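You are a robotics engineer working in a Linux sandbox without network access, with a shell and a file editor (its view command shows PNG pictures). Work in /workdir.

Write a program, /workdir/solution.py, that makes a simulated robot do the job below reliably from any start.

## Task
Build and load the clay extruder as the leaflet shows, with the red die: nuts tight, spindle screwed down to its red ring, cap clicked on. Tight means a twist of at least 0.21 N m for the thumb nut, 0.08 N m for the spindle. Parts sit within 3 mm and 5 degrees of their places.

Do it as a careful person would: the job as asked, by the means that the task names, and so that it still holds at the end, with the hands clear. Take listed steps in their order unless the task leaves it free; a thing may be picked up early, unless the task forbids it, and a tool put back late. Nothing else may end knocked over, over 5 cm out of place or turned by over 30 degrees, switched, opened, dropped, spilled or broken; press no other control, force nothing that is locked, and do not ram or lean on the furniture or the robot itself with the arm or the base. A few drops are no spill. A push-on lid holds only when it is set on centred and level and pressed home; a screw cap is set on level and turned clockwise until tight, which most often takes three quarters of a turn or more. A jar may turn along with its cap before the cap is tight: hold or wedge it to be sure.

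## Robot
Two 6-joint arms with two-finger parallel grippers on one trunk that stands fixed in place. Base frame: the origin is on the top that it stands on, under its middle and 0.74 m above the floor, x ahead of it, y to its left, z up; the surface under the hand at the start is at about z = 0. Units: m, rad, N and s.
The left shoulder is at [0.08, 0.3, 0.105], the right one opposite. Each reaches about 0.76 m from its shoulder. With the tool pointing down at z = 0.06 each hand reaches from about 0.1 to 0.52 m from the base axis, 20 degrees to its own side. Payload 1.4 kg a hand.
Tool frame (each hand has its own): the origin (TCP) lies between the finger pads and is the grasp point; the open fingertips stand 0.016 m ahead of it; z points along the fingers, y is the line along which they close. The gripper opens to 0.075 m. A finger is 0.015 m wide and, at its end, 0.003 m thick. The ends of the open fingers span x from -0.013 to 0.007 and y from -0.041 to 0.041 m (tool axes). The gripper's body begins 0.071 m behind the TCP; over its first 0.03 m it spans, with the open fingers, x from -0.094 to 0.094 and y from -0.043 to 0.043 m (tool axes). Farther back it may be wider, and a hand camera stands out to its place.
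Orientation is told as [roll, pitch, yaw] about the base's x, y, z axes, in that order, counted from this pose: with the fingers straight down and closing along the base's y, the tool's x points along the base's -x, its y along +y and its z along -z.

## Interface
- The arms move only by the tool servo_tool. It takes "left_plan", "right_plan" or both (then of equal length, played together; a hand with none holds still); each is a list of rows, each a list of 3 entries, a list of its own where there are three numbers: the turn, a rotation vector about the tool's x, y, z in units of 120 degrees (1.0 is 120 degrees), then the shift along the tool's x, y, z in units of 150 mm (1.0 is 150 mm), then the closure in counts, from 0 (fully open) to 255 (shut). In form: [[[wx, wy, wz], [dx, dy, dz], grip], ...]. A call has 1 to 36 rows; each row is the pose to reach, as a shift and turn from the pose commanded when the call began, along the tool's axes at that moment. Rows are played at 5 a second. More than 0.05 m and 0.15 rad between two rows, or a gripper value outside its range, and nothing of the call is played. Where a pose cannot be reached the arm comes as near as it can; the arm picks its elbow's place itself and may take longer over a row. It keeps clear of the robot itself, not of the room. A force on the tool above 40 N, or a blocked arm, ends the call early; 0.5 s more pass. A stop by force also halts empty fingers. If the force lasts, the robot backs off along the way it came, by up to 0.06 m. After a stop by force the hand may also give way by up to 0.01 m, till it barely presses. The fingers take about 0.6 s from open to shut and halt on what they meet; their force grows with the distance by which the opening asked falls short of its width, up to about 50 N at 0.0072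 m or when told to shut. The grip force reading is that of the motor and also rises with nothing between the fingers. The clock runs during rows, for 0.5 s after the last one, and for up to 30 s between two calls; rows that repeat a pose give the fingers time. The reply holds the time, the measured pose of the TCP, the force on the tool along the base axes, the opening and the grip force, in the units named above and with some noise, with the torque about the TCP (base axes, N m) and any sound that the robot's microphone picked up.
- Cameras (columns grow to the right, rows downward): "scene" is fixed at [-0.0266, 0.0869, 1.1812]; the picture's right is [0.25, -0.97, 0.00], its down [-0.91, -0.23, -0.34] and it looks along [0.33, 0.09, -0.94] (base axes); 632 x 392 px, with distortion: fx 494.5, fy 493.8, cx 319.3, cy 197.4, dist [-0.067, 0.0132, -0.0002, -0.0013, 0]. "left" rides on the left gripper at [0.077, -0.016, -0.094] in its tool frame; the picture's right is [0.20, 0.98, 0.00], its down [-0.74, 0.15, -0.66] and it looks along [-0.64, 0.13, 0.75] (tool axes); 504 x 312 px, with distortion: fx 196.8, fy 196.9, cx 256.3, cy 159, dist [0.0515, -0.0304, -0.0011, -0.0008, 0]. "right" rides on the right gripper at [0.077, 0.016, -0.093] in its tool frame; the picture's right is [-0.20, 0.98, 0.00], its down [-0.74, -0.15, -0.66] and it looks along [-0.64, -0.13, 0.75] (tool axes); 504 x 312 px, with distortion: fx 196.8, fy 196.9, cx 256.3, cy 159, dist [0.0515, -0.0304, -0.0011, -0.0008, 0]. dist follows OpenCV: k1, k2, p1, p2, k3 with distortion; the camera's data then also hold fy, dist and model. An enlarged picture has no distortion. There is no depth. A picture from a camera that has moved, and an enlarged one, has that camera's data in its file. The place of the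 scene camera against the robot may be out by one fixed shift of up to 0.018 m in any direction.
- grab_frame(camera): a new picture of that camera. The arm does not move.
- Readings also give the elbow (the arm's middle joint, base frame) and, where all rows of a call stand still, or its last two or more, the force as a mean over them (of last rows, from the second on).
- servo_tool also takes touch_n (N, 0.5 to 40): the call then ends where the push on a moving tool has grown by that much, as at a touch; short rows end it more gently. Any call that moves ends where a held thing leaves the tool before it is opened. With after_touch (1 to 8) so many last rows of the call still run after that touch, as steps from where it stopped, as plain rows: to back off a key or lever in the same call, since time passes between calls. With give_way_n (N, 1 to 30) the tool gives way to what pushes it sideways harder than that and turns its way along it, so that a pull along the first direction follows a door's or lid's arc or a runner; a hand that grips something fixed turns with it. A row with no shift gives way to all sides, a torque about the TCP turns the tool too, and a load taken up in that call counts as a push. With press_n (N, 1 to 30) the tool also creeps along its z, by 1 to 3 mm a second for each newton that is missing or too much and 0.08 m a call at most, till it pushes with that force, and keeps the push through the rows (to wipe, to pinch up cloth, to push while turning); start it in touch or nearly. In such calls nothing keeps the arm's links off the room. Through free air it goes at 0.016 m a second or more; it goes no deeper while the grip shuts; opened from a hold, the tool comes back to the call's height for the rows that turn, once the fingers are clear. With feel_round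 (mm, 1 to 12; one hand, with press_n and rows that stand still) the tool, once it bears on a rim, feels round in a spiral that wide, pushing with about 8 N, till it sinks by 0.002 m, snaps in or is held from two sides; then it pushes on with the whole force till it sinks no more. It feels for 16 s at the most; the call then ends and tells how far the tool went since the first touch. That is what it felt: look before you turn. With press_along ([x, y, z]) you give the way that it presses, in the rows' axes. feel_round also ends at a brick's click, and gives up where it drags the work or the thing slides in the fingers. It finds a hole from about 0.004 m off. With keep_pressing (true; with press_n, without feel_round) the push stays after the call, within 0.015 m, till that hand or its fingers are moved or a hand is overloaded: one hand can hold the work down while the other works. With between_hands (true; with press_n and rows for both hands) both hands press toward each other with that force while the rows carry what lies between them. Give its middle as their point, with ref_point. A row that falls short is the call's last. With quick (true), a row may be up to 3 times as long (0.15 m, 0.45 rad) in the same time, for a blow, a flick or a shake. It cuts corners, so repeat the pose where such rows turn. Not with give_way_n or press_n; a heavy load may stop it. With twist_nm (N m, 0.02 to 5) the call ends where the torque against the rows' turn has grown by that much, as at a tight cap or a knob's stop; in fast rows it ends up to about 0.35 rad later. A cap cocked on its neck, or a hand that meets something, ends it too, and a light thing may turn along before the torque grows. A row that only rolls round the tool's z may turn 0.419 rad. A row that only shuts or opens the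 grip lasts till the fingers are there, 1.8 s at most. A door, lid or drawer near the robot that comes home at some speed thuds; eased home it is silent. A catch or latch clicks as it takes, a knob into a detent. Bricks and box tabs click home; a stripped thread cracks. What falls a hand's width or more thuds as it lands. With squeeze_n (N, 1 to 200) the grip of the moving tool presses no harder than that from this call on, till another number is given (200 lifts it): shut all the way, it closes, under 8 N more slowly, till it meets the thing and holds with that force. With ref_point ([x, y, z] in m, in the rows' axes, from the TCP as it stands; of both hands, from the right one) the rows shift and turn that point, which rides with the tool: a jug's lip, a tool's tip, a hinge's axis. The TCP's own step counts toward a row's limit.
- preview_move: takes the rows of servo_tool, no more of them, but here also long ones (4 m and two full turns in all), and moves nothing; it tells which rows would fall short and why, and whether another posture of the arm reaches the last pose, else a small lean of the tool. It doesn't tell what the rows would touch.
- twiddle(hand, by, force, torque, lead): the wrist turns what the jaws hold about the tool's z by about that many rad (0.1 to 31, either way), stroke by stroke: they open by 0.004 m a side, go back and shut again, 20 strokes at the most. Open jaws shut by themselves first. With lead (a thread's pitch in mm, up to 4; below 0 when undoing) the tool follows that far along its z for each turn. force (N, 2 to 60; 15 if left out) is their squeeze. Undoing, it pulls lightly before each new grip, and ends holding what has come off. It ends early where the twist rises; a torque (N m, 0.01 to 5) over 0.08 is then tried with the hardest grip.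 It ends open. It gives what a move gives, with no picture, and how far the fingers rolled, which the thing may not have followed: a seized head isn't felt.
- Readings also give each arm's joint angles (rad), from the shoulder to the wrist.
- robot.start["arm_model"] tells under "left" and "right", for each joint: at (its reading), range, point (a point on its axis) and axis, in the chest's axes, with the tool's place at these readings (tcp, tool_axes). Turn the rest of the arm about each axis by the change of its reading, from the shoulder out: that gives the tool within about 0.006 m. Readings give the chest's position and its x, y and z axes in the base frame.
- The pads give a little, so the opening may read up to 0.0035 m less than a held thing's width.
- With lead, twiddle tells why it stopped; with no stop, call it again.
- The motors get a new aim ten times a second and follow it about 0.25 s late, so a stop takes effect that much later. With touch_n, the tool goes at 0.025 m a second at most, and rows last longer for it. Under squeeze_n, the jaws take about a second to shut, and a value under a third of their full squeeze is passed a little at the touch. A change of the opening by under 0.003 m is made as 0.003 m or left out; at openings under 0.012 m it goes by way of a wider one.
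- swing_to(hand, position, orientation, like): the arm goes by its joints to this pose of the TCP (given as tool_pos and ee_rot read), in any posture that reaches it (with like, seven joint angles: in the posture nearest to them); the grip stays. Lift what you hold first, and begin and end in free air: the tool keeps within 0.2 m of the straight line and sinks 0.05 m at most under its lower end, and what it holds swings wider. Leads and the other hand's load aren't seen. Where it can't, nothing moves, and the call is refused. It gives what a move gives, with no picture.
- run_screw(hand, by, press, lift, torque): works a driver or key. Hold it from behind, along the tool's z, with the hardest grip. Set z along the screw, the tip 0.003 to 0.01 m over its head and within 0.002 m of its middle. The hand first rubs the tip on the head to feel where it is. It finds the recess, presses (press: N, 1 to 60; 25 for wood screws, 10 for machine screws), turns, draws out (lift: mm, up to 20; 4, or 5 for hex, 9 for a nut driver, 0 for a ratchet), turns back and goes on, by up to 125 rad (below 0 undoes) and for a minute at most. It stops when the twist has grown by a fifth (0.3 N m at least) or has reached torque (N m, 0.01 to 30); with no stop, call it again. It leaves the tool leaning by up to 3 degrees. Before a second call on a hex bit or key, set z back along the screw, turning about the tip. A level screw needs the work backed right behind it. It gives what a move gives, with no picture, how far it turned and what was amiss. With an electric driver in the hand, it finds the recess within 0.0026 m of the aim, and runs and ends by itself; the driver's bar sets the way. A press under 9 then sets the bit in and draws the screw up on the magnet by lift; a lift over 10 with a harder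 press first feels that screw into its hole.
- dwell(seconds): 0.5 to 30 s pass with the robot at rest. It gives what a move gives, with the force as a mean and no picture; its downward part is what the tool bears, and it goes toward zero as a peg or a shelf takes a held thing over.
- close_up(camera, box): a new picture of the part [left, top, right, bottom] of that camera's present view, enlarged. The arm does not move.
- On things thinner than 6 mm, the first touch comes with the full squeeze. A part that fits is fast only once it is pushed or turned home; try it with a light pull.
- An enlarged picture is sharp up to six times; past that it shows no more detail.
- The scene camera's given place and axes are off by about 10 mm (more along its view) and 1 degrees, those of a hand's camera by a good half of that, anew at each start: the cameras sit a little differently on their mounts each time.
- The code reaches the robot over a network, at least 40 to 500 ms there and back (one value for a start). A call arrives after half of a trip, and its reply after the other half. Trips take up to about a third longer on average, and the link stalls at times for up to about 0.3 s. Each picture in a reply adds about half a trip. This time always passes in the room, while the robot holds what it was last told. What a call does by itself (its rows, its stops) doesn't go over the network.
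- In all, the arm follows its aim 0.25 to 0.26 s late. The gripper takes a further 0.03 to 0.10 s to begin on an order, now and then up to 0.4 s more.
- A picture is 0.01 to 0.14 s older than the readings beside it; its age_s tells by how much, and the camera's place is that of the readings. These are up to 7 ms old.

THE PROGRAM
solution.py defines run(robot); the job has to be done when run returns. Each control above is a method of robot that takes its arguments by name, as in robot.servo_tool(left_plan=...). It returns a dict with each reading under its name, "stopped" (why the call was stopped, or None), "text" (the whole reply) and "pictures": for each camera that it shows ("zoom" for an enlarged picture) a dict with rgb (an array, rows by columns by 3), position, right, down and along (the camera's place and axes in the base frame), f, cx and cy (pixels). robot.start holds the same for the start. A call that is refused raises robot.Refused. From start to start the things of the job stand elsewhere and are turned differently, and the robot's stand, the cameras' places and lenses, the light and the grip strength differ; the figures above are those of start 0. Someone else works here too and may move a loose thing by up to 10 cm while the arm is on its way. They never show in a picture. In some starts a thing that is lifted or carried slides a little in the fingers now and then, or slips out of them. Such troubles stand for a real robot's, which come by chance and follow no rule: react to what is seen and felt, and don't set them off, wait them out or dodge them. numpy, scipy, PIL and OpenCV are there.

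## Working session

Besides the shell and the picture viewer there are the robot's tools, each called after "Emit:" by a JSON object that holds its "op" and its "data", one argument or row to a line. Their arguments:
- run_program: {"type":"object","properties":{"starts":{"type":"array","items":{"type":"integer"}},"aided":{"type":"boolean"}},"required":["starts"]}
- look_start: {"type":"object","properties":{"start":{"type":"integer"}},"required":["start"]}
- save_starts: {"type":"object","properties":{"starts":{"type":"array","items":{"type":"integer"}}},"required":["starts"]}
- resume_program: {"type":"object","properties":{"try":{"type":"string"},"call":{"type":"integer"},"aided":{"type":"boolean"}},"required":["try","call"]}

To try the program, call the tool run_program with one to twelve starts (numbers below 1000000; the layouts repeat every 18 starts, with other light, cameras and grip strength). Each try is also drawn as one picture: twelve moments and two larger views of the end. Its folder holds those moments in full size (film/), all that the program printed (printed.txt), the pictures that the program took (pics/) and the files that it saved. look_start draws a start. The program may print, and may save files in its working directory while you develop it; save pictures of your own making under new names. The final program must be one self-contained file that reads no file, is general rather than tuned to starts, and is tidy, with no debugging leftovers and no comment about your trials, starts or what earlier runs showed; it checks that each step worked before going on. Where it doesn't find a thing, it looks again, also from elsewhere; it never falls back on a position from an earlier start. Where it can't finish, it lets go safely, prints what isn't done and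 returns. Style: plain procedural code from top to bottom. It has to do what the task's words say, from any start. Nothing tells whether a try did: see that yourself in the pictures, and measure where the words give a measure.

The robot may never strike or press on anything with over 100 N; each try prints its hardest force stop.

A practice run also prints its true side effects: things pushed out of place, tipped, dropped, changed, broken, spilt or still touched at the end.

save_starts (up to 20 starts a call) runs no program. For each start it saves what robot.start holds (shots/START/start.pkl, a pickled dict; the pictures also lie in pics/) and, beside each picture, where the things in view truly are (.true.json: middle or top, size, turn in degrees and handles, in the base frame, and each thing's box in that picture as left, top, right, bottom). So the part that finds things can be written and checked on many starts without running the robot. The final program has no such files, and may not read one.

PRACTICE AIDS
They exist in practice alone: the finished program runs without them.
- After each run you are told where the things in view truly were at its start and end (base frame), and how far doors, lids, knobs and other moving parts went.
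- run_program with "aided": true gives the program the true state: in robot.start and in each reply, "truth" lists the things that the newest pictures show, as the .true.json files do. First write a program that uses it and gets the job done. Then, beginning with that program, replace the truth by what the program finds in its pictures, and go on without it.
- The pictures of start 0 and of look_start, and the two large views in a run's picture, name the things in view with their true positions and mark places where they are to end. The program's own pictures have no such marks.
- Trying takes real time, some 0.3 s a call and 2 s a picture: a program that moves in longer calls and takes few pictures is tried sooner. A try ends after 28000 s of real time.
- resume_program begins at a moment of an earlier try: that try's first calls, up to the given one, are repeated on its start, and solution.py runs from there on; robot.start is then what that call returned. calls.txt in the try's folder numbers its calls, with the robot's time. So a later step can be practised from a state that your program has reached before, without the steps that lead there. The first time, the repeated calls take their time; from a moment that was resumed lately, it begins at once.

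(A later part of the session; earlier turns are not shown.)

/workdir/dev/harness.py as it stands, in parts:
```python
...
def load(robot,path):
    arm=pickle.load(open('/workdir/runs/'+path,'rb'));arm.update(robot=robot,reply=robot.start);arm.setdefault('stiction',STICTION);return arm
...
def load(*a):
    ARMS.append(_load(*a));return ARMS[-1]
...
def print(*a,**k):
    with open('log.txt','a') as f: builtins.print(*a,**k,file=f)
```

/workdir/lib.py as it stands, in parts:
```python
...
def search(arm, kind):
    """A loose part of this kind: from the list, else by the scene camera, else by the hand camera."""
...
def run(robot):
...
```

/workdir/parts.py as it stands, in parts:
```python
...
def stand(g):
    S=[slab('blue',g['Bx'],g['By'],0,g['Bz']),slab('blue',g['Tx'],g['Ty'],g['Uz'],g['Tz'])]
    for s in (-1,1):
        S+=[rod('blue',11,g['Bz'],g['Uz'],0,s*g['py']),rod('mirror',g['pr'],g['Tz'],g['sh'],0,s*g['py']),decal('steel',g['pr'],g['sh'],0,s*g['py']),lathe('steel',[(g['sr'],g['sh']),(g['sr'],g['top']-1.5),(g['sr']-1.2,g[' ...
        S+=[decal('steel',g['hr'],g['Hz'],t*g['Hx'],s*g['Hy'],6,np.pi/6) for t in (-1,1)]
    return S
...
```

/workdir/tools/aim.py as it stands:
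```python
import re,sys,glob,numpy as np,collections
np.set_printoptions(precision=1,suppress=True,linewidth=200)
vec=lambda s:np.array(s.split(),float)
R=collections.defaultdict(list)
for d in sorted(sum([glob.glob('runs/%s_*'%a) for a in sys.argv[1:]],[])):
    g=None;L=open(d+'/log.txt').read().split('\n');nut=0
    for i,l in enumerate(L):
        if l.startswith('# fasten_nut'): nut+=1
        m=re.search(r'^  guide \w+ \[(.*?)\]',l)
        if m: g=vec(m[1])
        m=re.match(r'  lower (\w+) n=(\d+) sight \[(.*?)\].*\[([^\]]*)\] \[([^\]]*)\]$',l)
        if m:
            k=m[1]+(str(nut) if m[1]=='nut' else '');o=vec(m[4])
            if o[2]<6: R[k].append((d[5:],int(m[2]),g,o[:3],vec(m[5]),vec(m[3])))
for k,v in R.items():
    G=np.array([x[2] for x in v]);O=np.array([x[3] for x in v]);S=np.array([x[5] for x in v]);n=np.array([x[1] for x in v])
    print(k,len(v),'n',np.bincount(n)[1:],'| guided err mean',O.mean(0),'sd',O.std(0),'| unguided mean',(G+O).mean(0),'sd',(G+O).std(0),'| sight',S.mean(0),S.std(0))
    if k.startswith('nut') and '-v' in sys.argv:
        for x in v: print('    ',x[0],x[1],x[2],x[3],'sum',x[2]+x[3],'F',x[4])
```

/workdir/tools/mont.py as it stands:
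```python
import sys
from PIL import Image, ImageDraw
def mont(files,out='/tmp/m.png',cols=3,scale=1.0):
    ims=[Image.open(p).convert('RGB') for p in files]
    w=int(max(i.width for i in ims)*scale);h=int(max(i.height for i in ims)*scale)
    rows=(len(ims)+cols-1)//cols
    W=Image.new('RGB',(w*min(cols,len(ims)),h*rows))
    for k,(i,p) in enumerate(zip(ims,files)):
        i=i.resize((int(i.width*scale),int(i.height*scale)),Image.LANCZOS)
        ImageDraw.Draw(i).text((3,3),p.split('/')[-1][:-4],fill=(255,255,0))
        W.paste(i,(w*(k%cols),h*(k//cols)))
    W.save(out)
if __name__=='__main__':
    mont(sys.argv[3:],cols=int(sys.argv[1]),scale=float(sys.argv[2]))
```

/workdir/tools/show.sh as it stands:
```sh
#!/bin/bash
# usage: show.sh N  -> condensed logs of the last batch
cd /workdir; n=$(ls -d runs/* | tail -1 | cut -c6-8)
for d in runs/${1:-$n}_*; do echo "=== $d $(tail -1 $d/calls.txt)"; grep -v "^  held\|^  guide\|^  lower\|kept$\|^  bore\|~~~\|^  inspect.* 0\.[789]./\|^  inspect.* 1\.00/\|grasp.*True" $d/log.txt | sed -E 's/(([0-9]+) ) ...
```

Emit:
{"op": "run_program", "data": {
  "starts": [5,12,13,15,16,17,3],
  "aided": true
}}

```text
start 5: the program ran to its end; ended at 2145 s after 974 calls; force stops 0; side effects: none; picture: runs/048_start5/film.png
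truly, at the start (base frame, m): strap die middle [0.084, -0.083, 0.008], turned 104.0 degrees; extruder barrel middle [0.38, 0.045, 0.043], turned -58.0 degrees; clay slug middle [0.216, -0.383, 0.015], turned 149.0 degrees; clay slug middle [0.449, -0.07, 0.015], turned 12.0 degrees; piston middle [0.382, 0.135, 0.018], turned 58.0 degrees; crosshead middle [0.502, -0.189, 0.007], turned -87.0 degrees; wing handle middle [0.302, -0.311, 0.009], turned 111.0 degrees; thumb nut middle [0.141, -0.152, 0.008], turned 94.0 degrees; thumb nut middle [0.229, -0.234, 0.008], turned -102.0 degrees; spindle middle [0.181, -0.491, 0.012], turned 157.0 degrees; lock cap middle [0.495, -0.407, 0.009], turned 143.0 degrees; bagged clay middle [0.45, 0.35, 0.043], turned -94.0 degrees; spindle block middle [0.425, -0.4, 0.017], turned -90.0 degrees; coil die middle [0.265, 0.11, 0.008], turned -70.0 degrees; star die middle [0.255, -0.07, 0.008], turned -70.0 degrees; leaflet middle [0.661, 0.037, 0.133], turned -88.0 degrees
truly, at the end (base frame, m): extruder barrel middle [0.36, -0.2, 0.105], turned -103.0 degrees; piston middle [0.36, -0.2, 0.146], turned 28.0 degrees; crosshead middle [0.359, -0.199, 0.174], turned -90.0 degrees; wing handle middle [0.36, -0.199, 0.248], turned -89.0 degrees; thumb nut middle [0.36, -0.144, 0.189], turned 136.0 degrees; thumb nut middle [0.36, -0.256, 0.189], turned -130.0 degrees; spindle middle [0.359, -0.199, 0.215], turned -176.0 degrees; lock cap middle [0.359, -0.199, 0.266], turned 158.0 degrees; spindle block middle [0.425, -0.4, 0.017], turned -90.0 degrees

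start 12: the program ran to its end; ended at 2165 s after 974 calls; force stops 0; side effects: none; picture: runs/048_start12/film.png
truly, at the start (base frame, m): strap die middle [0.483, -0.017, 0.008], turned 48.0 degrees; extruder barrel middle [0.484, -0.222, 0.043], turned 3.0 degrees; clay slug middle [0.147, -0.166, 0.015], turned -173.0 degrees; clay slug middle [0.378, 0.034, 0.015], turned -164.0 degrees; piston middle [0.458, 0.12, 0.018], turned 149.0 degrees; crosshead middle [0.319, -0.527, 0.007], turned 155.0 degrees; wing handle middle [0.175, 0.039, 0.009], turned 176.0 degrees; thumb nut middle [0.316, -0.358, 0.008], turned 152.0 degrees; thumb nut middle [0.171, -0.427, 0.008], turned 63.0 degrees; spindle middle [0.201, -0.301, 0.012], turned -112.0 degrees; lock cap middle [0.222, -0.43, 0.009], turned 137.0 degrees; bagged clay middle [0.45, 0.35, 0.043], turned -94.0 degrees; coil die middle [0.265, 0.11, 0.008], turned -70.0 degrees; spindle block middle [0.425, -0.4, 0.017], turned -90.0 degrees; long ware board middle [0.48, -0.7, 0.006], turned -88.0 degrees; leaflet middle [0.656, -0.023, 0.133], turned -92.0 degrees
truly, at the end (base frame, m): strap die middle [0.36, -0.201, 0.06], turned 92.0 degrees; extruder barrel middle [0.36, -0.2, 0.105], turned 3.0 degrees; clay slug middle [0.36, -0.199, 0.083], turned 159.0 degrees; piston middle [0.36, -0.2, 0.146], turned 119.0 degrees; crosshead middle [0.36, -0.201, 0.174], turned -91.0 degrees; wing handle middle [0.361, -0.201, 0.248], turned 90.0 degrees; thumb nut middle [0.36, -0.144, 0.189], turned -150.0 degrees; thumb nut middle [0.36, -0.256, 0.189], turned 180.0 degrees; spindle middle [0.36, -0.201, 0.215], turned -122.0 degrees; lock cap middle [0.36, -0.201,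 0.266], turned -148.0 degrees; spindle block middle [0.425, -0.4, 0.017], turned -90.0 degrees

start 13: the program ran to its end; ended at 2233 s after 1019 calls; force stops 0; side effects: none; picture: runs/048_start13/film.png
truly, at the start (base frame, m): strap die middle [0.241, 0.348, 0.008], turned -4.0 degrees; extruder barrel middle [0.394, 0.666, 0.043], turned -133.0 degrees; clay slug middle [0.38, 0.538, 0.015], turned 82.0 degrees; clay slug middle [0.48, 0.632, 0.015], turned 43.0 degrees; piston middle [0.456, 0.398, 0.018], turned 176.0 degrees; crosshead middle [0.255, 0.127, 0.007], turned -85.0 degrees; wing handle middle [0.118, 0.48, 0.009], turned -70.0 degrees; thumb nut middle [0.178, 0.063, 0.008], turned -169.0 degrees; thumb nut middle [0.333, 0.139, 0.008], turned 141.0 degrees; spindle middle [0.188, 0.282, 0.013], turned 177.0 degrees; lock cap middle [0.168, 0.175, 0.009], turned 130.0 degrees; long ware board middle [0.48, -0.2, 0.006], turned -88.0 degrees; star die middle [0.255, 0.43, 0.008], turned -70.0 degrees; spindle block middle [0.425, 0.1, 0.017], turned -90.0 degrees; coil die middle [0.265, 0.61, 0.008], turned -70.0 degrees; leaflet middle [0.652, 0.512, 0.133], turned -89.0 degrees
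truly, at the end (base frame, m): strap die middle [0.359, 0.3, 0.06], turned -91.0 degrees; extruder barrel middle [0.36, 0.3, 0.105], turned -178.0 degrees; clay slug middle [0.362, 0.3, 0.083], turned 52.0 degrees; clay slug middle [0.357, 0.3, 0.113], turned 0.0 degrees; piston middle [0.359, 0.301, 0.146], turned -169.0 degrees; crosshead middle [0.359, 0.3, 0.174], turned -90.0 degrees; wing handle middle [0.36, 0.299, 0.248], turned -89.0 degrees; thumb nut middle [0.36, 0.356, 0.189], turned -63.0 degrees; thumb nut middle [0.36, 0.244, 0.189], turned 179.0 degrees; spindle middle [0.359, 0.3, 0.215], turned -97.0 degrees; lock cap middle [0.359, 0.3, 0.266], turned -140.0 degrees; star die middle [0.255, 0.43, 0.008], turned -70.0 degrees; coil die middle [0.265, 0.61, 0.008], turned -70.0 degrees

start 15: the program ran to its end; ended at 2101 s after 982 calls; force stops 0; side effects: none; picture: runs/048_start15/film.png
truly, at the start (base frame, m): strap die middle [0.363, -0.001, 0.008], turned -88.0 degrees; extruder barrel middle [0.376, 0.085, 0.043], turned 176.0 degrees; clay slug middle [0.148, -0.104, 0.015], turned 0.0 degrees; clay slug middle [0.13, 0.008, 0.015], turned 66.0 degrees; piston middle [0.48, -0.135, 0.018], turned -110.0 degrees; crosshead middle [0.52, -0.318, 0.007], turned 167.0 degrees; wing handle middle [0.216, -0.223, 0.009], turned 107.0 degrees; thumb nut middle [0.268, 0.005, 0.008], turned -78.0 degrees; thumb nut middle [0.513, -0.231, 0.008], turned -116.0 degrees; spindle middle [0.28, -0.458, 0.013], turned 111.0 degrees; lock cap middle [0.205, -0.407, 0.009], turned -134.0 degrees; bagged clay middle [0.45, 0.35, 0.043], turned -94.0 degrees; coil die middle [0.265, 0.11, 0.008], turned -70.0 degrees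; spindle block middle [0.425, -0.4, 0.017], turned -90.0 degrees; leaflet middle [0.652, 0.024, 0.133], turned -93.0 degrees; long ware board middle [0.48, -0.7, 0.006], turned -88.0 degrees
truly, at the end (base frame, m): extruder barrel middle [0.359, -0.2, 0.105], turned 131.0 degrees; piston middle [0.359, -0.2, 0.146], turned -80.0 degrees; crosshead middle [0.36, -0.2, 0.174], turned -91.0 degrees; wing handle middle [0.361, -0.2, 0.248], turned -90.0 degrees; thumb nut middle [0.36, -0.256, 0.189], turned -116.0 degrees; thumb nut middle [0.36, -0.144, 0.189], turned -118.0 degrees; spindle middle [0.36, -0.2, 0.215], turned -92.0 degrees; lock cap middle [0.36, -0.2, 0.266], turned -44.0 degrees; spindle block middle [0.425, -0.4, 0.017], turned -90.0 degrees

start 16: the program ran to its end; ended at 1994 s after 913 calls; force stops 0; side effects: none; picture: runs/048_start16/film.png
truly, at the start (base frame, m): strap die middle [0.353, -0.037, 0.008], turned 9.0 degrees; extruder barrel middle [0.461, -0.154, 0.043], turned 165.0 degrees; clay slug middle [0.332, -0.458, 0.015], turned -102.0 degrees; clay slug middle [0.408, 0.035, 0.015], turned 102.0 degrees; piston middle [0.133, -0.186, 0.018], turned 85.0 degrees; crosshead middle [0.292, -0.571, 0.007], turned 22.0 degrees; wing handle middle [0.209, -0.339, 0.009], turned -149.0 degrees; thumb nut middle [0.597, -0.413, 0.008], turned -58.0 degrees; thumb nut middle [0.495, -0.413, 0.008], turned 63.0 degrees; spindle middle [0.176, -0.473, 0.012], turned -167.0 degrees; lock cap middle [0.476, -0.29, 0.009], turned 135.0 degrees; bagged clay middle [0.45, 0.25, 0.043], turned -94.0 degrees; spindle block middle [0.425, -0.5, 0.017], turned -90.0 degrees; coil die middle [0.265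, 0.01, 0.008], turned -70.0 degrees; star die middle [0.255, -0.17, 0.008], turned -70.0 degrees; long ware board middle [0.48, -0.8, 0.006], turned -88.0 degrees
truly, at the end (base frame, m): strap die middle [0.361, -0.3, 0.06], turned -91.0 degrees; extruder barrel middle [0.361, -0.3, 0.105], turned 149.0 degrees; clay slug middle [0.361, -0.301, 0.083], turned 56.0 degrees; piston middle [0.36, -0.3, 0.146], turned 69.0 degrees; crosshead middle [0.36, -0.299, 0.174], turned -90.0 degrees; wing handle middle [0.361, -0.299, 0.248], turned 90.0 degrees; thumb nut middle [0.36, -0.356, 0.189], turned -28.0 degrees; thumb nut middle [0.36, -0.244, 0.189], turned 86.0 degrees; spindle middle [0.36, -0.299, 0.215], turned -109.0 degrees; lock cap middle [0.36, -0.299, 0.266], turned 60.0 degrees; spindle block middle [0.425, -0.5, 0.017], turned -90.0 degrees

start 17: the program ran to its end; ended at 2038 s after 1296 calls; force stops 0; side effects: none; picture: runs/048_start17/film.png
truly, at the start (base frame, m): strap die middle [0.134, 0.418, 0.008], turned -53.0 degrees; extruder barrel middle [0.504, 0.22, 0.043], turned -106.0 degrees; clay slug middle [0.359, 0.462, 0.015], turned -89.0 degrees; clay slug middle [0.434, 0.475, 0.015], turned -86.0 degrees; piston middle [0.445, 0.547, 0.018], turned -118.0 degrees; crosshead middle [0.248, 0.038, 0.007], turned 41.0 degrees; wing handle middle [0.257, 0.213, 0.009], turned 58.0 degrees; thumb nut middle [0.438, 0.01, 0.008], turned -85.0 degrees; thumb nut middle [0.151, 0.226, 0.008], turned -152.0 degrees; spindle middle [0.452, 0.3, 0.014], turned -177.0 degrees; lock cap middle [0.38, 0.001, 0.009], turned 115.0 degrees; coil die middle [0.265, 0.61, 0.008], turned -70.0 degrees; long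 ware board middle [0.48, -0.2, 0.006], turned -88.0 degrees; star die middle [0.255, 0.43, 0.008], turned -70.0 degrees; bagged clay middle [0.45, 0.85, 0.043], turned -94.0 degrees; spindle block middle [0.425, 0.1, 0.017], turned -90.0 degrees
truly, at the end (base frame, m): strap die middle [0.359, 0.3, 0.06], turned -91.0 degrees; extruder barrel middle [0.36, 0.301, 0.105], turned -107.0 degrees; clay slug middle [0.363, 0.3, 0.083], turned -152.0 degrees; piston middle [0.359, 0.3, 0.146], turned -148.0 degrees; crosshead middle [0.359, 0.3, 0.174], turned 90.0 degrees; wing handle middle [0.257, 0.213, 0.009], turned 58.0 degrees; thumb nut middle [0.36, 0.356, 0.189], turned -4.0 degrees; thumb nut middle [0.36, 0.244, 0.189], turned -154.0 degrees; spindle middle [0.452, 0.3, 0.014], turned -177.0 degrees; lock cap middle [0.38, 0.001, 0.009], turned 115.0 degrees; star die middle [0.255, 0.43, 0.008], turned -70.0 degrees; coil die middle [0.265, 0.61, 0.008], turned -70.0 degrees

start 3: the program ran to its end; ended at 2171 s after 875 calls; force stops 0; side effects: none; picture: runs/048_start3/film.png
truly, at the start (base frame, m): strap die middle [0.174, -0.071, 0.008], turned 154.0 degrees; extruder barrel middle [0.366, 0.051, 0.043], turned 20.0 degrees; clay slug middle [0.469, -0.053, 0.015], turned -175.0 degrees; clay slug middle [0.524, -0.369, 0.015], turned -121.0 degrees; piston middle [0.439, -0.165, 0.018], turned -132.0 degrees; crosshead middle [0.288, -0.479, 0.007], turned -99.0 degrees; wing handle middle [0.29, -0.313, 0.009], turned 88.0 degrees; thumb nut middle [0.216, -0.382, 0.008], turned -29.0 degrees; thumb nut middle [0.134, -0.458, 0.008], turned -165.0 degrees; spindle middle [0.302, -0.621, 0.012], turned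 11.0 degrees; lock cap middle [0.465, -0.385, 0.009], turned -67.0 degrees; bagged clay middle [0.45, 0.25, 0.043], turned -94.0 degrees; spindle block middle [0.425, -0.5, 0.017], turned -90.0 degrees; star die middle [0.255, -0.17, 0.008], turned -70.0 degrees; leaflet middle [0.623, -0.065, 0.133], turned -87.0 degrees; coil die middle [0.265, 0.01, 0.008], turned -70.0 degrees
truly, at the end (base frame, m): extruder barrel middle [0.36, -0.3, 0.105], turned -25.0 degrees; piston middle [0.359, -0.301, 0.146], turned -149.0 degrees; crosshead middle [0.36, -0.3, 0.174], turned 90.0 degrees; wing handle middle [0.361, -0.3, 0.248], turned -90.0 degrees; thumb nut middle [0.36, -0.356, 0.189], turned 30.0 degrees; thumb nut middle [0.36, -0.244, 0.189], turned 12.0 degrees; spindle middle [0.36, -0.3, 0.215], turned -124.0 degrees; lock cap middle [0.36, -0.3, 0.266], turned -114.0 degrees; spindle block middle [0.425, -0.5, 0.017], turned -90.0 degrees
```

```bash
cd /workdir; tools/show.sh 048 150 | uniq | head -150; python3 tools/aim.py 048; grep -v "^[0-9]* -\?0.[0-9]* *$" /tmp/mc.txt
```

```text
=== runs/048_start12 974 2164.6 s servo_tool
# calibrate 20.2 # seat_die 130.0 
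  laid [ 140.7 -632.7   26.4]
# seat_barrel 255.7 # load_slug 296.4 # load_slug 355.4 # seat_piston 404.4 # seat_crosshead 452.4 # fasten_nut 499.8 
120 120 120 119 120 120 119 119 120.. 119 120 120 120 120! 119 34! 1! 68~ 2! 2! 2! 64~ 64~ 39! 73~   inspect nut [ 0.4  0.6 -1.   0.2  0.7 -0. ] 0.92/
# fasten_nut 963.2 
116 116 115 116 116 115 116 116 115 116.. 99! 116 116 116 115 116 46! 114 83~ 1! 2! 2! 51!   inspect nut [-0.3  0.2 -0.3 -0.4  1.4 -0. ] 0.96/99 [([0.
# fasten_spindle 1403.4 
116 101! 116 95! 116.. 110! 116.. 103! 116 50! 116 116 117 116 116 117   guide crosshead [ 0.5  1.  -0.3] 0.63/63
  ring 3.8 [([0.36, -0.201, 0.215], -122.0, 0)]
# seat_handle 1975.6 
  laid [ 53.6 103.   23.5]
# square_handle 2087.0 
  inspect handle [ 0.9  0.4  0.4 -0.1  2.  -0.2] 0.64/112 [([0.361, -0.201, 0.248], 90.0, 0)]
# click_cap 2107.6 
  HEARD snap 2155.3
# stand_back 2160.1 
The extruder is built and loaded.
=== runs/048_start13 1019 2233.3 s servo_tool
# calibrate 58.2 # seat_die 169.1 # seat_barrel 248.1 # load_slug 289.6 # load_slug 353.2 # seat_piston 403.3 # seat_crosshead 469.4 # fasten_nut 517.1 
116 116 115 116 116 115 115 116.. 115 116.. 52! 39! 20! 67! 21! 22! 23! 118~   inspect nut [ 0.8  0.5 -1.   0.3  0.6 -0. ] 0.98/109 [([0.36, 0.356, 0.
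# fasten_nut 988.4 
116 116 115 115 115 116.. 66! 22! 115 79~ 110~   inspect nut [ 0.9  0.3 -1.3  1.2  0.4  0. ] 0.99/107 [([0.36, 0.356, 0.189], -64.0, 0), ([0.36, 0.244
# fasten_spindle 1415.7 
  laid [ 92.  125.8  20.3]
82! 116 116 11! 96! 79! 116 8! 116 117 116 116 2! 116 90! 115! 116 3! 116 97! 117 108! 116 116 3! 116 116 3! 43! 116! 43! 47! 116   guide crosshead [-
  ring 3.8 [([0.359, 0.3, 0.215], -97.0, 0)]
# seat_handle 2043.3 
  laid [197.7 -48.   24. ]
# square_handle 2147.8 # click_cap 2167.9 
  HEARD snap 2223.8
# stand_back 2229.0 
The extruder is built and loaded.
=== runs/048_start15 982 2100.6 s servo_tool
# calibrate 19.8 # seat_die 127.5 
  laid [ 386.3 -528.4   26.4]
# seat_barrel 235.8 # load_slug 277.8 # load_slug 327.9 # seat_piston 368.9 # seat_crosshead 422.1 # fasten_nut 481.1 
115 115 116 116 115.. 116.. 115 116 115 116 116 116 117 2! 73~ 1! 82~   inspect nut [ 1.5  0.2 -1.5 -0.4  0.8 -0. ] 0.97/107 [([0.268, 0.005, 0.008], 
# fasten_nut 911.7 
116 115 115 115 116 115 115 115 116 115 115 116 115 116 116 116 115 115 116 66! 20! 20! 72! 114   inspect nut [ 0.9  0.3 -0.5  0.8  0.7 -0. ] 0.99/108
# fasten_spindle 1323.5 
  laid [  74.6 -101.9   20.5]
102! 116.. 101! 116.. 1! 117 116 56! 116 60! 116 116   guide crosshead [ 0.9  0.3 -0.4] 0.68/62
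  ring 3.8 [([0.36, -0.2, 0.215], -92.0, 0)]
# seat_handle 1919.7 
  laid [115.2 100.3  23.4]
# square_handle 2028.8 # click_cap 2050.6 
  HEARD snap 2091.3
# stand_back 2096.3 
The extruder is built and loaded.
=== runs/048_start16 913 1994.2 s servo_tool
# calibrate 19.6 # seat_die 116.2 # seat_barrel 191.6 # load_slug 237.7 # load_slug 281.0 
  STOP stopped in row 6 (right hand): the held thing left the tool; the comma 320.9
  at travel < bring < insert < load_slug t 321.7
Setback: the arm was stopped on its way (stopped in row 6 (right hand): the held thing left the tool; the commanded pose is now the measured one).
# seat_piston 364.4 # seat_crosshead 411.4 # fasten_nut 458.8 
128.. 127 128.. 40! 1! 103! 91~ 92~ 95~ 14!   inspect nut [ 0.7 -1.1 -0.  -1.2  0.3  0. ] 0.98/107 [([0.597, -0.413, 0.008], -58.0, 0), ([0.36, -0.244
# fasten_nut 909.5 
128 128 128 127 128.. 103! 12! 14! 80! 85~ 84~ 102~   inspect nut [-0.2  0.4  0.6  1.1  0.6  0. ] 1.00/111 [([0.36, -0.356, 0.189], -29.0, 0), ([0.36,
# fasten_spindle 1382.5 
116 115! 116.. 104! 103! 116 116 116 109! 115 116 116 116 114! 116 116 116 99! 108! 116 77!   guide crosshead [1.4 0.7 0.9] 0.62/68
  ring 4.0 [([0.36, -0.299, 0.216], -109.0, 0)]
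# seat_handle 1835.6 
  laid [ 176.5 -696.1   24. ]
# square_handle 1920.6 
  inspect handle [ 0.3 -0.5  1.5 -0.2  1.7 -1.2] 0.62/101 [([0.361, -0.299, 0.248], 90.0, 0)]
# click_cap 1938.6 
  HEARD snap 1985.6
# stand_back 1990.2 
The extruder is built and loaded.
=== runs/048_start17 1296 2038.1 s servo_tool
# calibrate 46.2 # seat_die 143.0 # seat_barrel 217.0 # load_slug 255.8 
  not seen slug FORGOTTEN
  grasp 261 slug False lean 12 [435.1 475.9   0. ] at -0 yaw 30  gap 59.6
# load_slug 319.5 # seat_piston 374.3 # seat_crosshead 423.4 # fasten_nut 489.1 
116 115 116 115 116 115 116 115 115 115 116 115 115 116.. 89! 78~ 75! 69!   inspect nut [ 0.8 -1.1 -0.6  0.1  1.1 -0. ] 0.99/106 [([0.36, 0.356, 0.189
# fasten_nut 898.5 
  laid [323.5 149.5  20.9]
115.. 116 116 115 116 116 116 115 116 116 116 115 116 116 116 115 70~ 85~ 115 48!   inspect nut [ 0.4 -0.4 -0.9  0.1  1.3  0. ] 1.00/109 [([0.36, 0.35
# fasten_spindle 1354.6 
  at search < take < start_thread < screw_in < fasten_spindle t 1460.9
Setback: the spindle is not to be found.
  at search < take < start_thread < screw_in < fasten_spindle t 1574.9
Setback: the spindle is not to be found.
  at search < take < start_thread < screw_in < fasten_spindle t 1690.0
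Setback: the spindle is not to be found.
  at search < take < start_thread < screw_in < fasten_spindle t 1803.0
Setback: the spindle is not to be found.
  at search < take < start_thread < screw_in < fasten_spindle t 1918.7
Setback: the spindle is not to be found.
  at search < take < start_thread < screw_in < fasten_spindle t 2029.0
Setback: the spindle is not to be found.
# stand_back 2029.0 
Not done: the spindle, the handle, the turn of the handle, the cap.
=== runs/048_start3 875 2171.2 s servo_tool
# calibrate 21.2 # seat_die 146.6 # seat_barrel 218.1 # load_slug 262.0 # load_slug 317.6 # seat_piston 370.4 # seat_crosshead 434.5 # fasten_nut 491.2 
120.. 119 120 120 119 120.. 122~ 75~ 73~ 86!   inspect nut [ 0.  -0.1 -0.4  0.3  0.9  0. ] 0.98/108 [([0.216, -0.382, 0.008], -29.0, 0), ([0.36, -0.24
# fasten_nut 933.8 
120.. 119 120 119 120.. 85! 69~ 74~ 59~ 3! 71~   inspect nut [-0.2 -0.1 -0.1  0.5  0.8  0. ] 0.96/106 [([0.36, -0.356, 0.189], 30.0, 0), ([0.36, -0.24
# fasten_spindle 1388.8 
  laid [ 74.5 -94.   20.5]
104! 116 100! 116.. 96! 100! 108! 116 99! 89! 116 116 94! 116 116 116 104! 76! 117 41! 72! 117 76!   guide crosshead [ 0.2 -0.7 -0.5] 0.70/66
  ring 3.8 [([0.36, -0.3, 0.215], -124.0, 0)]
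# seat_handle 1985.4 
  laid [  62.  -644.4   24. ]
# square_handle 2088.5 
  inspect handle [ 0.2 -0.3  0.2 -0.5 -0.4 -1.1] 0.69/113 [([0.361, -0.3, 0.248], -90.0, 0)]
# click_cap 2109.1 
  HEARD snap 2161.2
# stand_back 2166.7 
The extruder is built and loaded.
=== runs/048_start5 974 2144.7 s servo_tool
# calibrate 20.6 # seat_die 136.0 # seat_barrel 195.7 # load_slug 253.5 # load_slug 302.2 # seat_piston 351.7 # seat_crosshead 400.0 # fasten_nut 452.8 
116 116 115.. 116 115 115 115 116 115 116 115 116 115 112 64! 66! 66!   inspect nut [ 0.4  0.9 -2.5 -0.6  1.4 -0. ] 0.97/105 [([0.36, -0.144, 0.189], 
# fasten_nut 875.3 
  not seen nut FORGOTTEN
  grasp 881 nut False lean 30 [ 234.1 -233.6    0. ] at -0 yaw 60  gap 45.6
120 119 119 120 120 120 119 119 120 119 120 120 119.. 23! 34! 2! 68~ 73~ 71~ 75~   inspect nut [ 1.2  0.1 -1.9 -0.   1.1 -0. ] 0.97/105 [([0.36, -0.14
# fasten_spindle 1337.0 
  laid [ 295.1 -482.1   20.5]
116.. 100! 10! 116.. 115 116.. 110! 115 110! 116 116 117 117 117   guide crosshead [-0.2  0.2 -1. ] 0.65/60
  ring 3.5 [([0.359, -0.199, 0.215], -176.0, 0)]
# seat_handle 1945.9 
  laid [ 306.8 -506.8   24.6]
# square_handle 2036.3 
  inspect handle [ 0.2  0.  -0.5 -0.4  2.4 -0.6] 0.68/111 [([0.36, -0.199, 0.248], -89.0, 0)]
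# click_cap 2057.4 
  grasp 2064 cap False lean 32 [ 498.4 -403.4    0. ] at -1 yaw -0  gap 37.1
  HEARD snap 2134.9
# stand_back 2140.0 
The extruder is built and loaded.
die 7 n [7] | guided err mean [-0.3  0.   0. ] sd [0.2 0.3 0.1] | unguided mean [-0.8  0.1  0.1] sd [0.4 0.5 1.2] | sight [-0.3 -0.1  0. ] [0.2 0.3 0.1]
barrel 7 n [7] | guided err mean [ 0.2  0.2 -1.3] sd [0.7 0.2 0.5] | unguided mean [ 0.7  0.3 -1.2] sd [0.9 0.4 0.9] | sight [ 0.2  0.2 -1.3] [0.7 0.2 0.5]
slug 14 n [14] | guided err mean [ 0.3  0.2 -3.6] sd [0.7 0.5 0.4] | unguided mean [ 0.4  0.4 -3.8] sd [0.7 0.4 0.7] | sight [ 0.3  0.2 -3.6] [0.7 0.5 0.4]
piston 7 n [7] | guided err mean [ 0.   0.1 -0.2] sd [0.5 0.6 0.2] | unguided mean [ 0.1 -0.  -0.4] sd [0.4 0.6 0.8] | sight [ 0.1  0.1 -0.2] [0.4 0.6 0.2]
crosshead 7 n [6 1] | guided err mean [ 0.8  0.4 -2.6] sd [0.4 0.7 1. ] | unguided mean [ 1.   0.6 -2.6] sd [0.6 0.8 0.9] | sight [ 0.6  0.2 -2.6] [0.7 0.8 1. ]
nut1 7 n [6 0 1] | guided err mean [ 0.2  1.3 -1.6] sd [0.1 0.9 0.7] | unguided mean [ 0.4  1.5 -1.6] sd [0.6 1.  0.8] | sight [ 1.3  0.1 -1.6] [0.9 0.2 0.7]
nut2 7 n [7] | guided err mean [ 1.   1.1 -1.4] sd [0.3 0.3 0.7] | unguided mean [ 1.1  1.3 -1.4] sd [0.7 0.6 0.8] | sight [ 1.5 -0.2 -1.4] [0.4 0.3 0.7]
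spindle 6 n [3 3] | guided err mean [ 0.7  1.4 -0.1] sd [0.5 0.5 0.4] | unguided mean [ 1.1  1.2 -0.5] sd [0.6 0.5 0.7] | sight [ 1.6  0.1 -0.1] [0.4 0.5 0.4]
handle 6 n [6] | guided err mean [-0.1  0.7 -0.4] sd [0.6 0.5 0.3] | unguided mean [ 0.6  0.5 -0.8] sd [0.7 0.8 0.5] | sight [ 0.4  0.7 -0.4] [0.6 0.4 0.3]
cap 6 n [6] | guided err mean [ 0.5  0.5 -0. ] sd [0.3 0.4 0.3] | unguided mean [ 1.3  0.2 -0.5] sd [0.7 0.5 0.6] | sight [ 0.5  0.4 -0. ] [0.3 0.4 0.3]
2 0.30 tight crosshead(211 -218 r265) 8 0 | again handle(255 -76 r209) | again handle(255 -76 r209)
8 0.25 tight spindle(501 -224 r519) 2 7
24 0.30 aside barrel for die(475 371 r557) | again die(475 371 r557)
39 -0.30 aside cap for spindle(344 -153 r322)
57 -0.30 aside cap for spindle(239 -163 r242) | again spindle(239 -163 r242)
```

```bash
cd /workdir && head -3 runs/048_start5/strokes.txt; cat > tools/st.py <<'E'
import sys,re,glob,numpy as np
for d in sorted(glob.glob('runs/%s_*'%sys.argv[1])):
    prev=None;out=[];key=None
    for l in open(d+'/strokes.txt'):
        m=re.match(r'(\w+) (\S+) (\S+) (\S+) \[(.*?)\] (\S+)',l)
        if not m: out.append('?');continue
        c=[float(x) for x in m[5].split(',')];k=(m[1],round(c[1],2));y=float(m[6])
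        if k!=key: out.append('\n'+d[5:]+' '+m[1]+':');prev=None;key=k
        dy=(prev-y+90)%360-90 if prev is not None else np.nan;prev=y
        s='' if m[3]=='-' else '!' if 'left_the' not in m[3] else '~'
        out.append('%s%s/%.0f'%(m[2],s,dy) if s or not abs(dy-float(m[2]))<15 else '.')
    print(' '.join(out))
E
python3 tools/st.py 048
```

```text
nut 116 - -0.05 [0.36, -0.144, 0.196] 63.0 0
nut 116 - -0.02 [0.36, -0.144, 0.196] -53.0 0
nut 115 - 0.05 [0.36, -0.144, 0.195] -169.0 0

048_start12 nut: 120/nan . . . . . . . . . . . . . . . 120!/120 . 34!/33 1!/0 68~/2 2!/0 2!/0 2!/0 64~/1 64~/1 39!/1 73~/1 
048_start12 nut: 116/nan . . . . . . . . . . . . 99!/99 . . . . . 46!/47 114/15 83~/1 1!/0 2!/0 2!/0 51!/1 
048_start12 spindle: 116/nan 101!/76 . 95!/69 . 116/94 116/100 116/95 116/96 116/92 116/91 116/101 116/85 110!/81 116/96 116/90 116/90 116/95 116/96 116/98 116/91 103!/81 116/101 50!/7 116/1 116/0 117/0 116/0 116/0 117/0

048_start13 nut: 116/nan . . . . . . . . . . . . . . . . . . 52!/28 39!/11 20!/1 67!/1 21!/0 22!/0 23!/0 118~/1 
048_start13 nut: 116/nan . . . . . . . . . . . . . . . . . . 66!/38 22!/0 115/6 79~/1 110~/1 
048_start13 spindle: 82!/nan . 116/98 11!/-5 96!/96 79!/72 . 8!/-12 . 117/97 116/94 116/94 2!/-10 . 90!/75 115!/109 116/100 3!/-19 . 97!/79 . 108!/91 . 116/100 3!/-16 . 116/97 3!/-13 43!/41 116!/1 43!/-2 47!/1 116/1

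048_start15 nut: 115/nan . . . . . . . . . . . . . . . . . . 117/60 2!/0 73~/1 1!/0 82~/1 
048_start15 nut: 116/nan . . . . . . . . . . . . . . . . . . 66!/43 20!/1 20!/0 72!/3 114/1 
048_start15 spindle: 102!/nan . 116/98 116/95 116/98 116/92 116/98 116/94 116/91 116/95 116/97 101!/80 . 116/100 116/91 116/97 116/92 116/93 116/98 116/95 116/100 116/96 116/46 1!/-1 117/1 116/0 56!/-1 116/1 60!/0 116/0 116/0

048_start16 nut: 128/nan . . . . . . . . . . . . . . . 40!/47 1!/3 103!/13 91~/1 92~/0 95~/1 14!/0 
048_start16 nut: 128/nan . . . . . . . . . . . . . . . 103!/63 12!/0 14!/0 80!/1 85~/0 84~/1 102~/1 
048_start16 spindle: 116/nan 115!/95 116/95 116/92 116/96 116/90 116/93 104!/85 103!/85 116/100 116/94 116/93 109!/87 115/99 116/89 116/95 116/99 114!/92 116/94 116/95 116/98 99!/76 108!/92 116/10 77!/-1

048_start17 nut: 116/nan . . . . . . . . . . . . . . . . . . 89!/62 78~/4 75!/2 69!/0 
048_start17 nut: 115/nan . . . . . . . . . . . . . . . . . . 115/57 70~/1 85~/2 115/1 48!/1

048_start3 nut: 120/nan . . . . . . . . . . . . . . . . . 122~/39 75~/1 73~/1 86!/1 
048_start3 nut: 120/nan . . . . . . . . . . . . . . . . . 85!/39 69~/0 74~/1 59~/1 3!/0 71~/1 
048_start3 spindle: 104!/nan . 100!/91 . . . . . . 96!/83 100!/94 108!/99 116/101 99!/84 89!/82 . . 94!/79 . . . 104!/78 76!/2 117/0 41!/0 72!/0 117/0 76!/0

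048_start5 nut: 116/nan . . . . . . . . . . . . . . . . . . 112/52 64!/1 66!/1 66!/0 
048_start5 nut: 120/nan . . . . . . . . . . . . . . . . . 23!/25 34!/12 2!/0 68~/5 73~/1 71~/1 75~/1 
048_start5 spindle: 116/nan 116/83 116/95 116/90 100!/74 10!/-5 . 116/91 116/85 116/94 116/94 116/89 115/85 116/93 116/92 116/95 116/92 116/90 116/90 116/86 116/86 116/87 110!/86 115/95 110!/83 116/59 116/0 117/0 117/0 117/0
```

```bash
cd /workdir
python3 - <<'E'
import sys,glob,re,subprocess
def pics(run,t0,t1):
    C=[l.split() for l in open(f'runs/{run}/calls.txt')]
    P=sorted(glob.glob(f'runs/{run}/pics/*_zoom.png'),key=lambda f:int(re.search(r'/(\d+)_',f.split('pics')[1])[1]))
    Z=[c for c in C if c[3]=='close_up']
    import json
    return [p for p,c in zip(P,Z) if t0<=float(c[1])<=t1 and json.load(open(p[:-3]+'json'))['f']<(200 if json.load(open(p[:-3]+'json'))['position'][2]<1 else 520)]
F=pics('048_start17',1354,1461)[:12]
subprocess.run(['python3','tools/mont.py','4','.9',*F])
E
```

```text
(no output)
```

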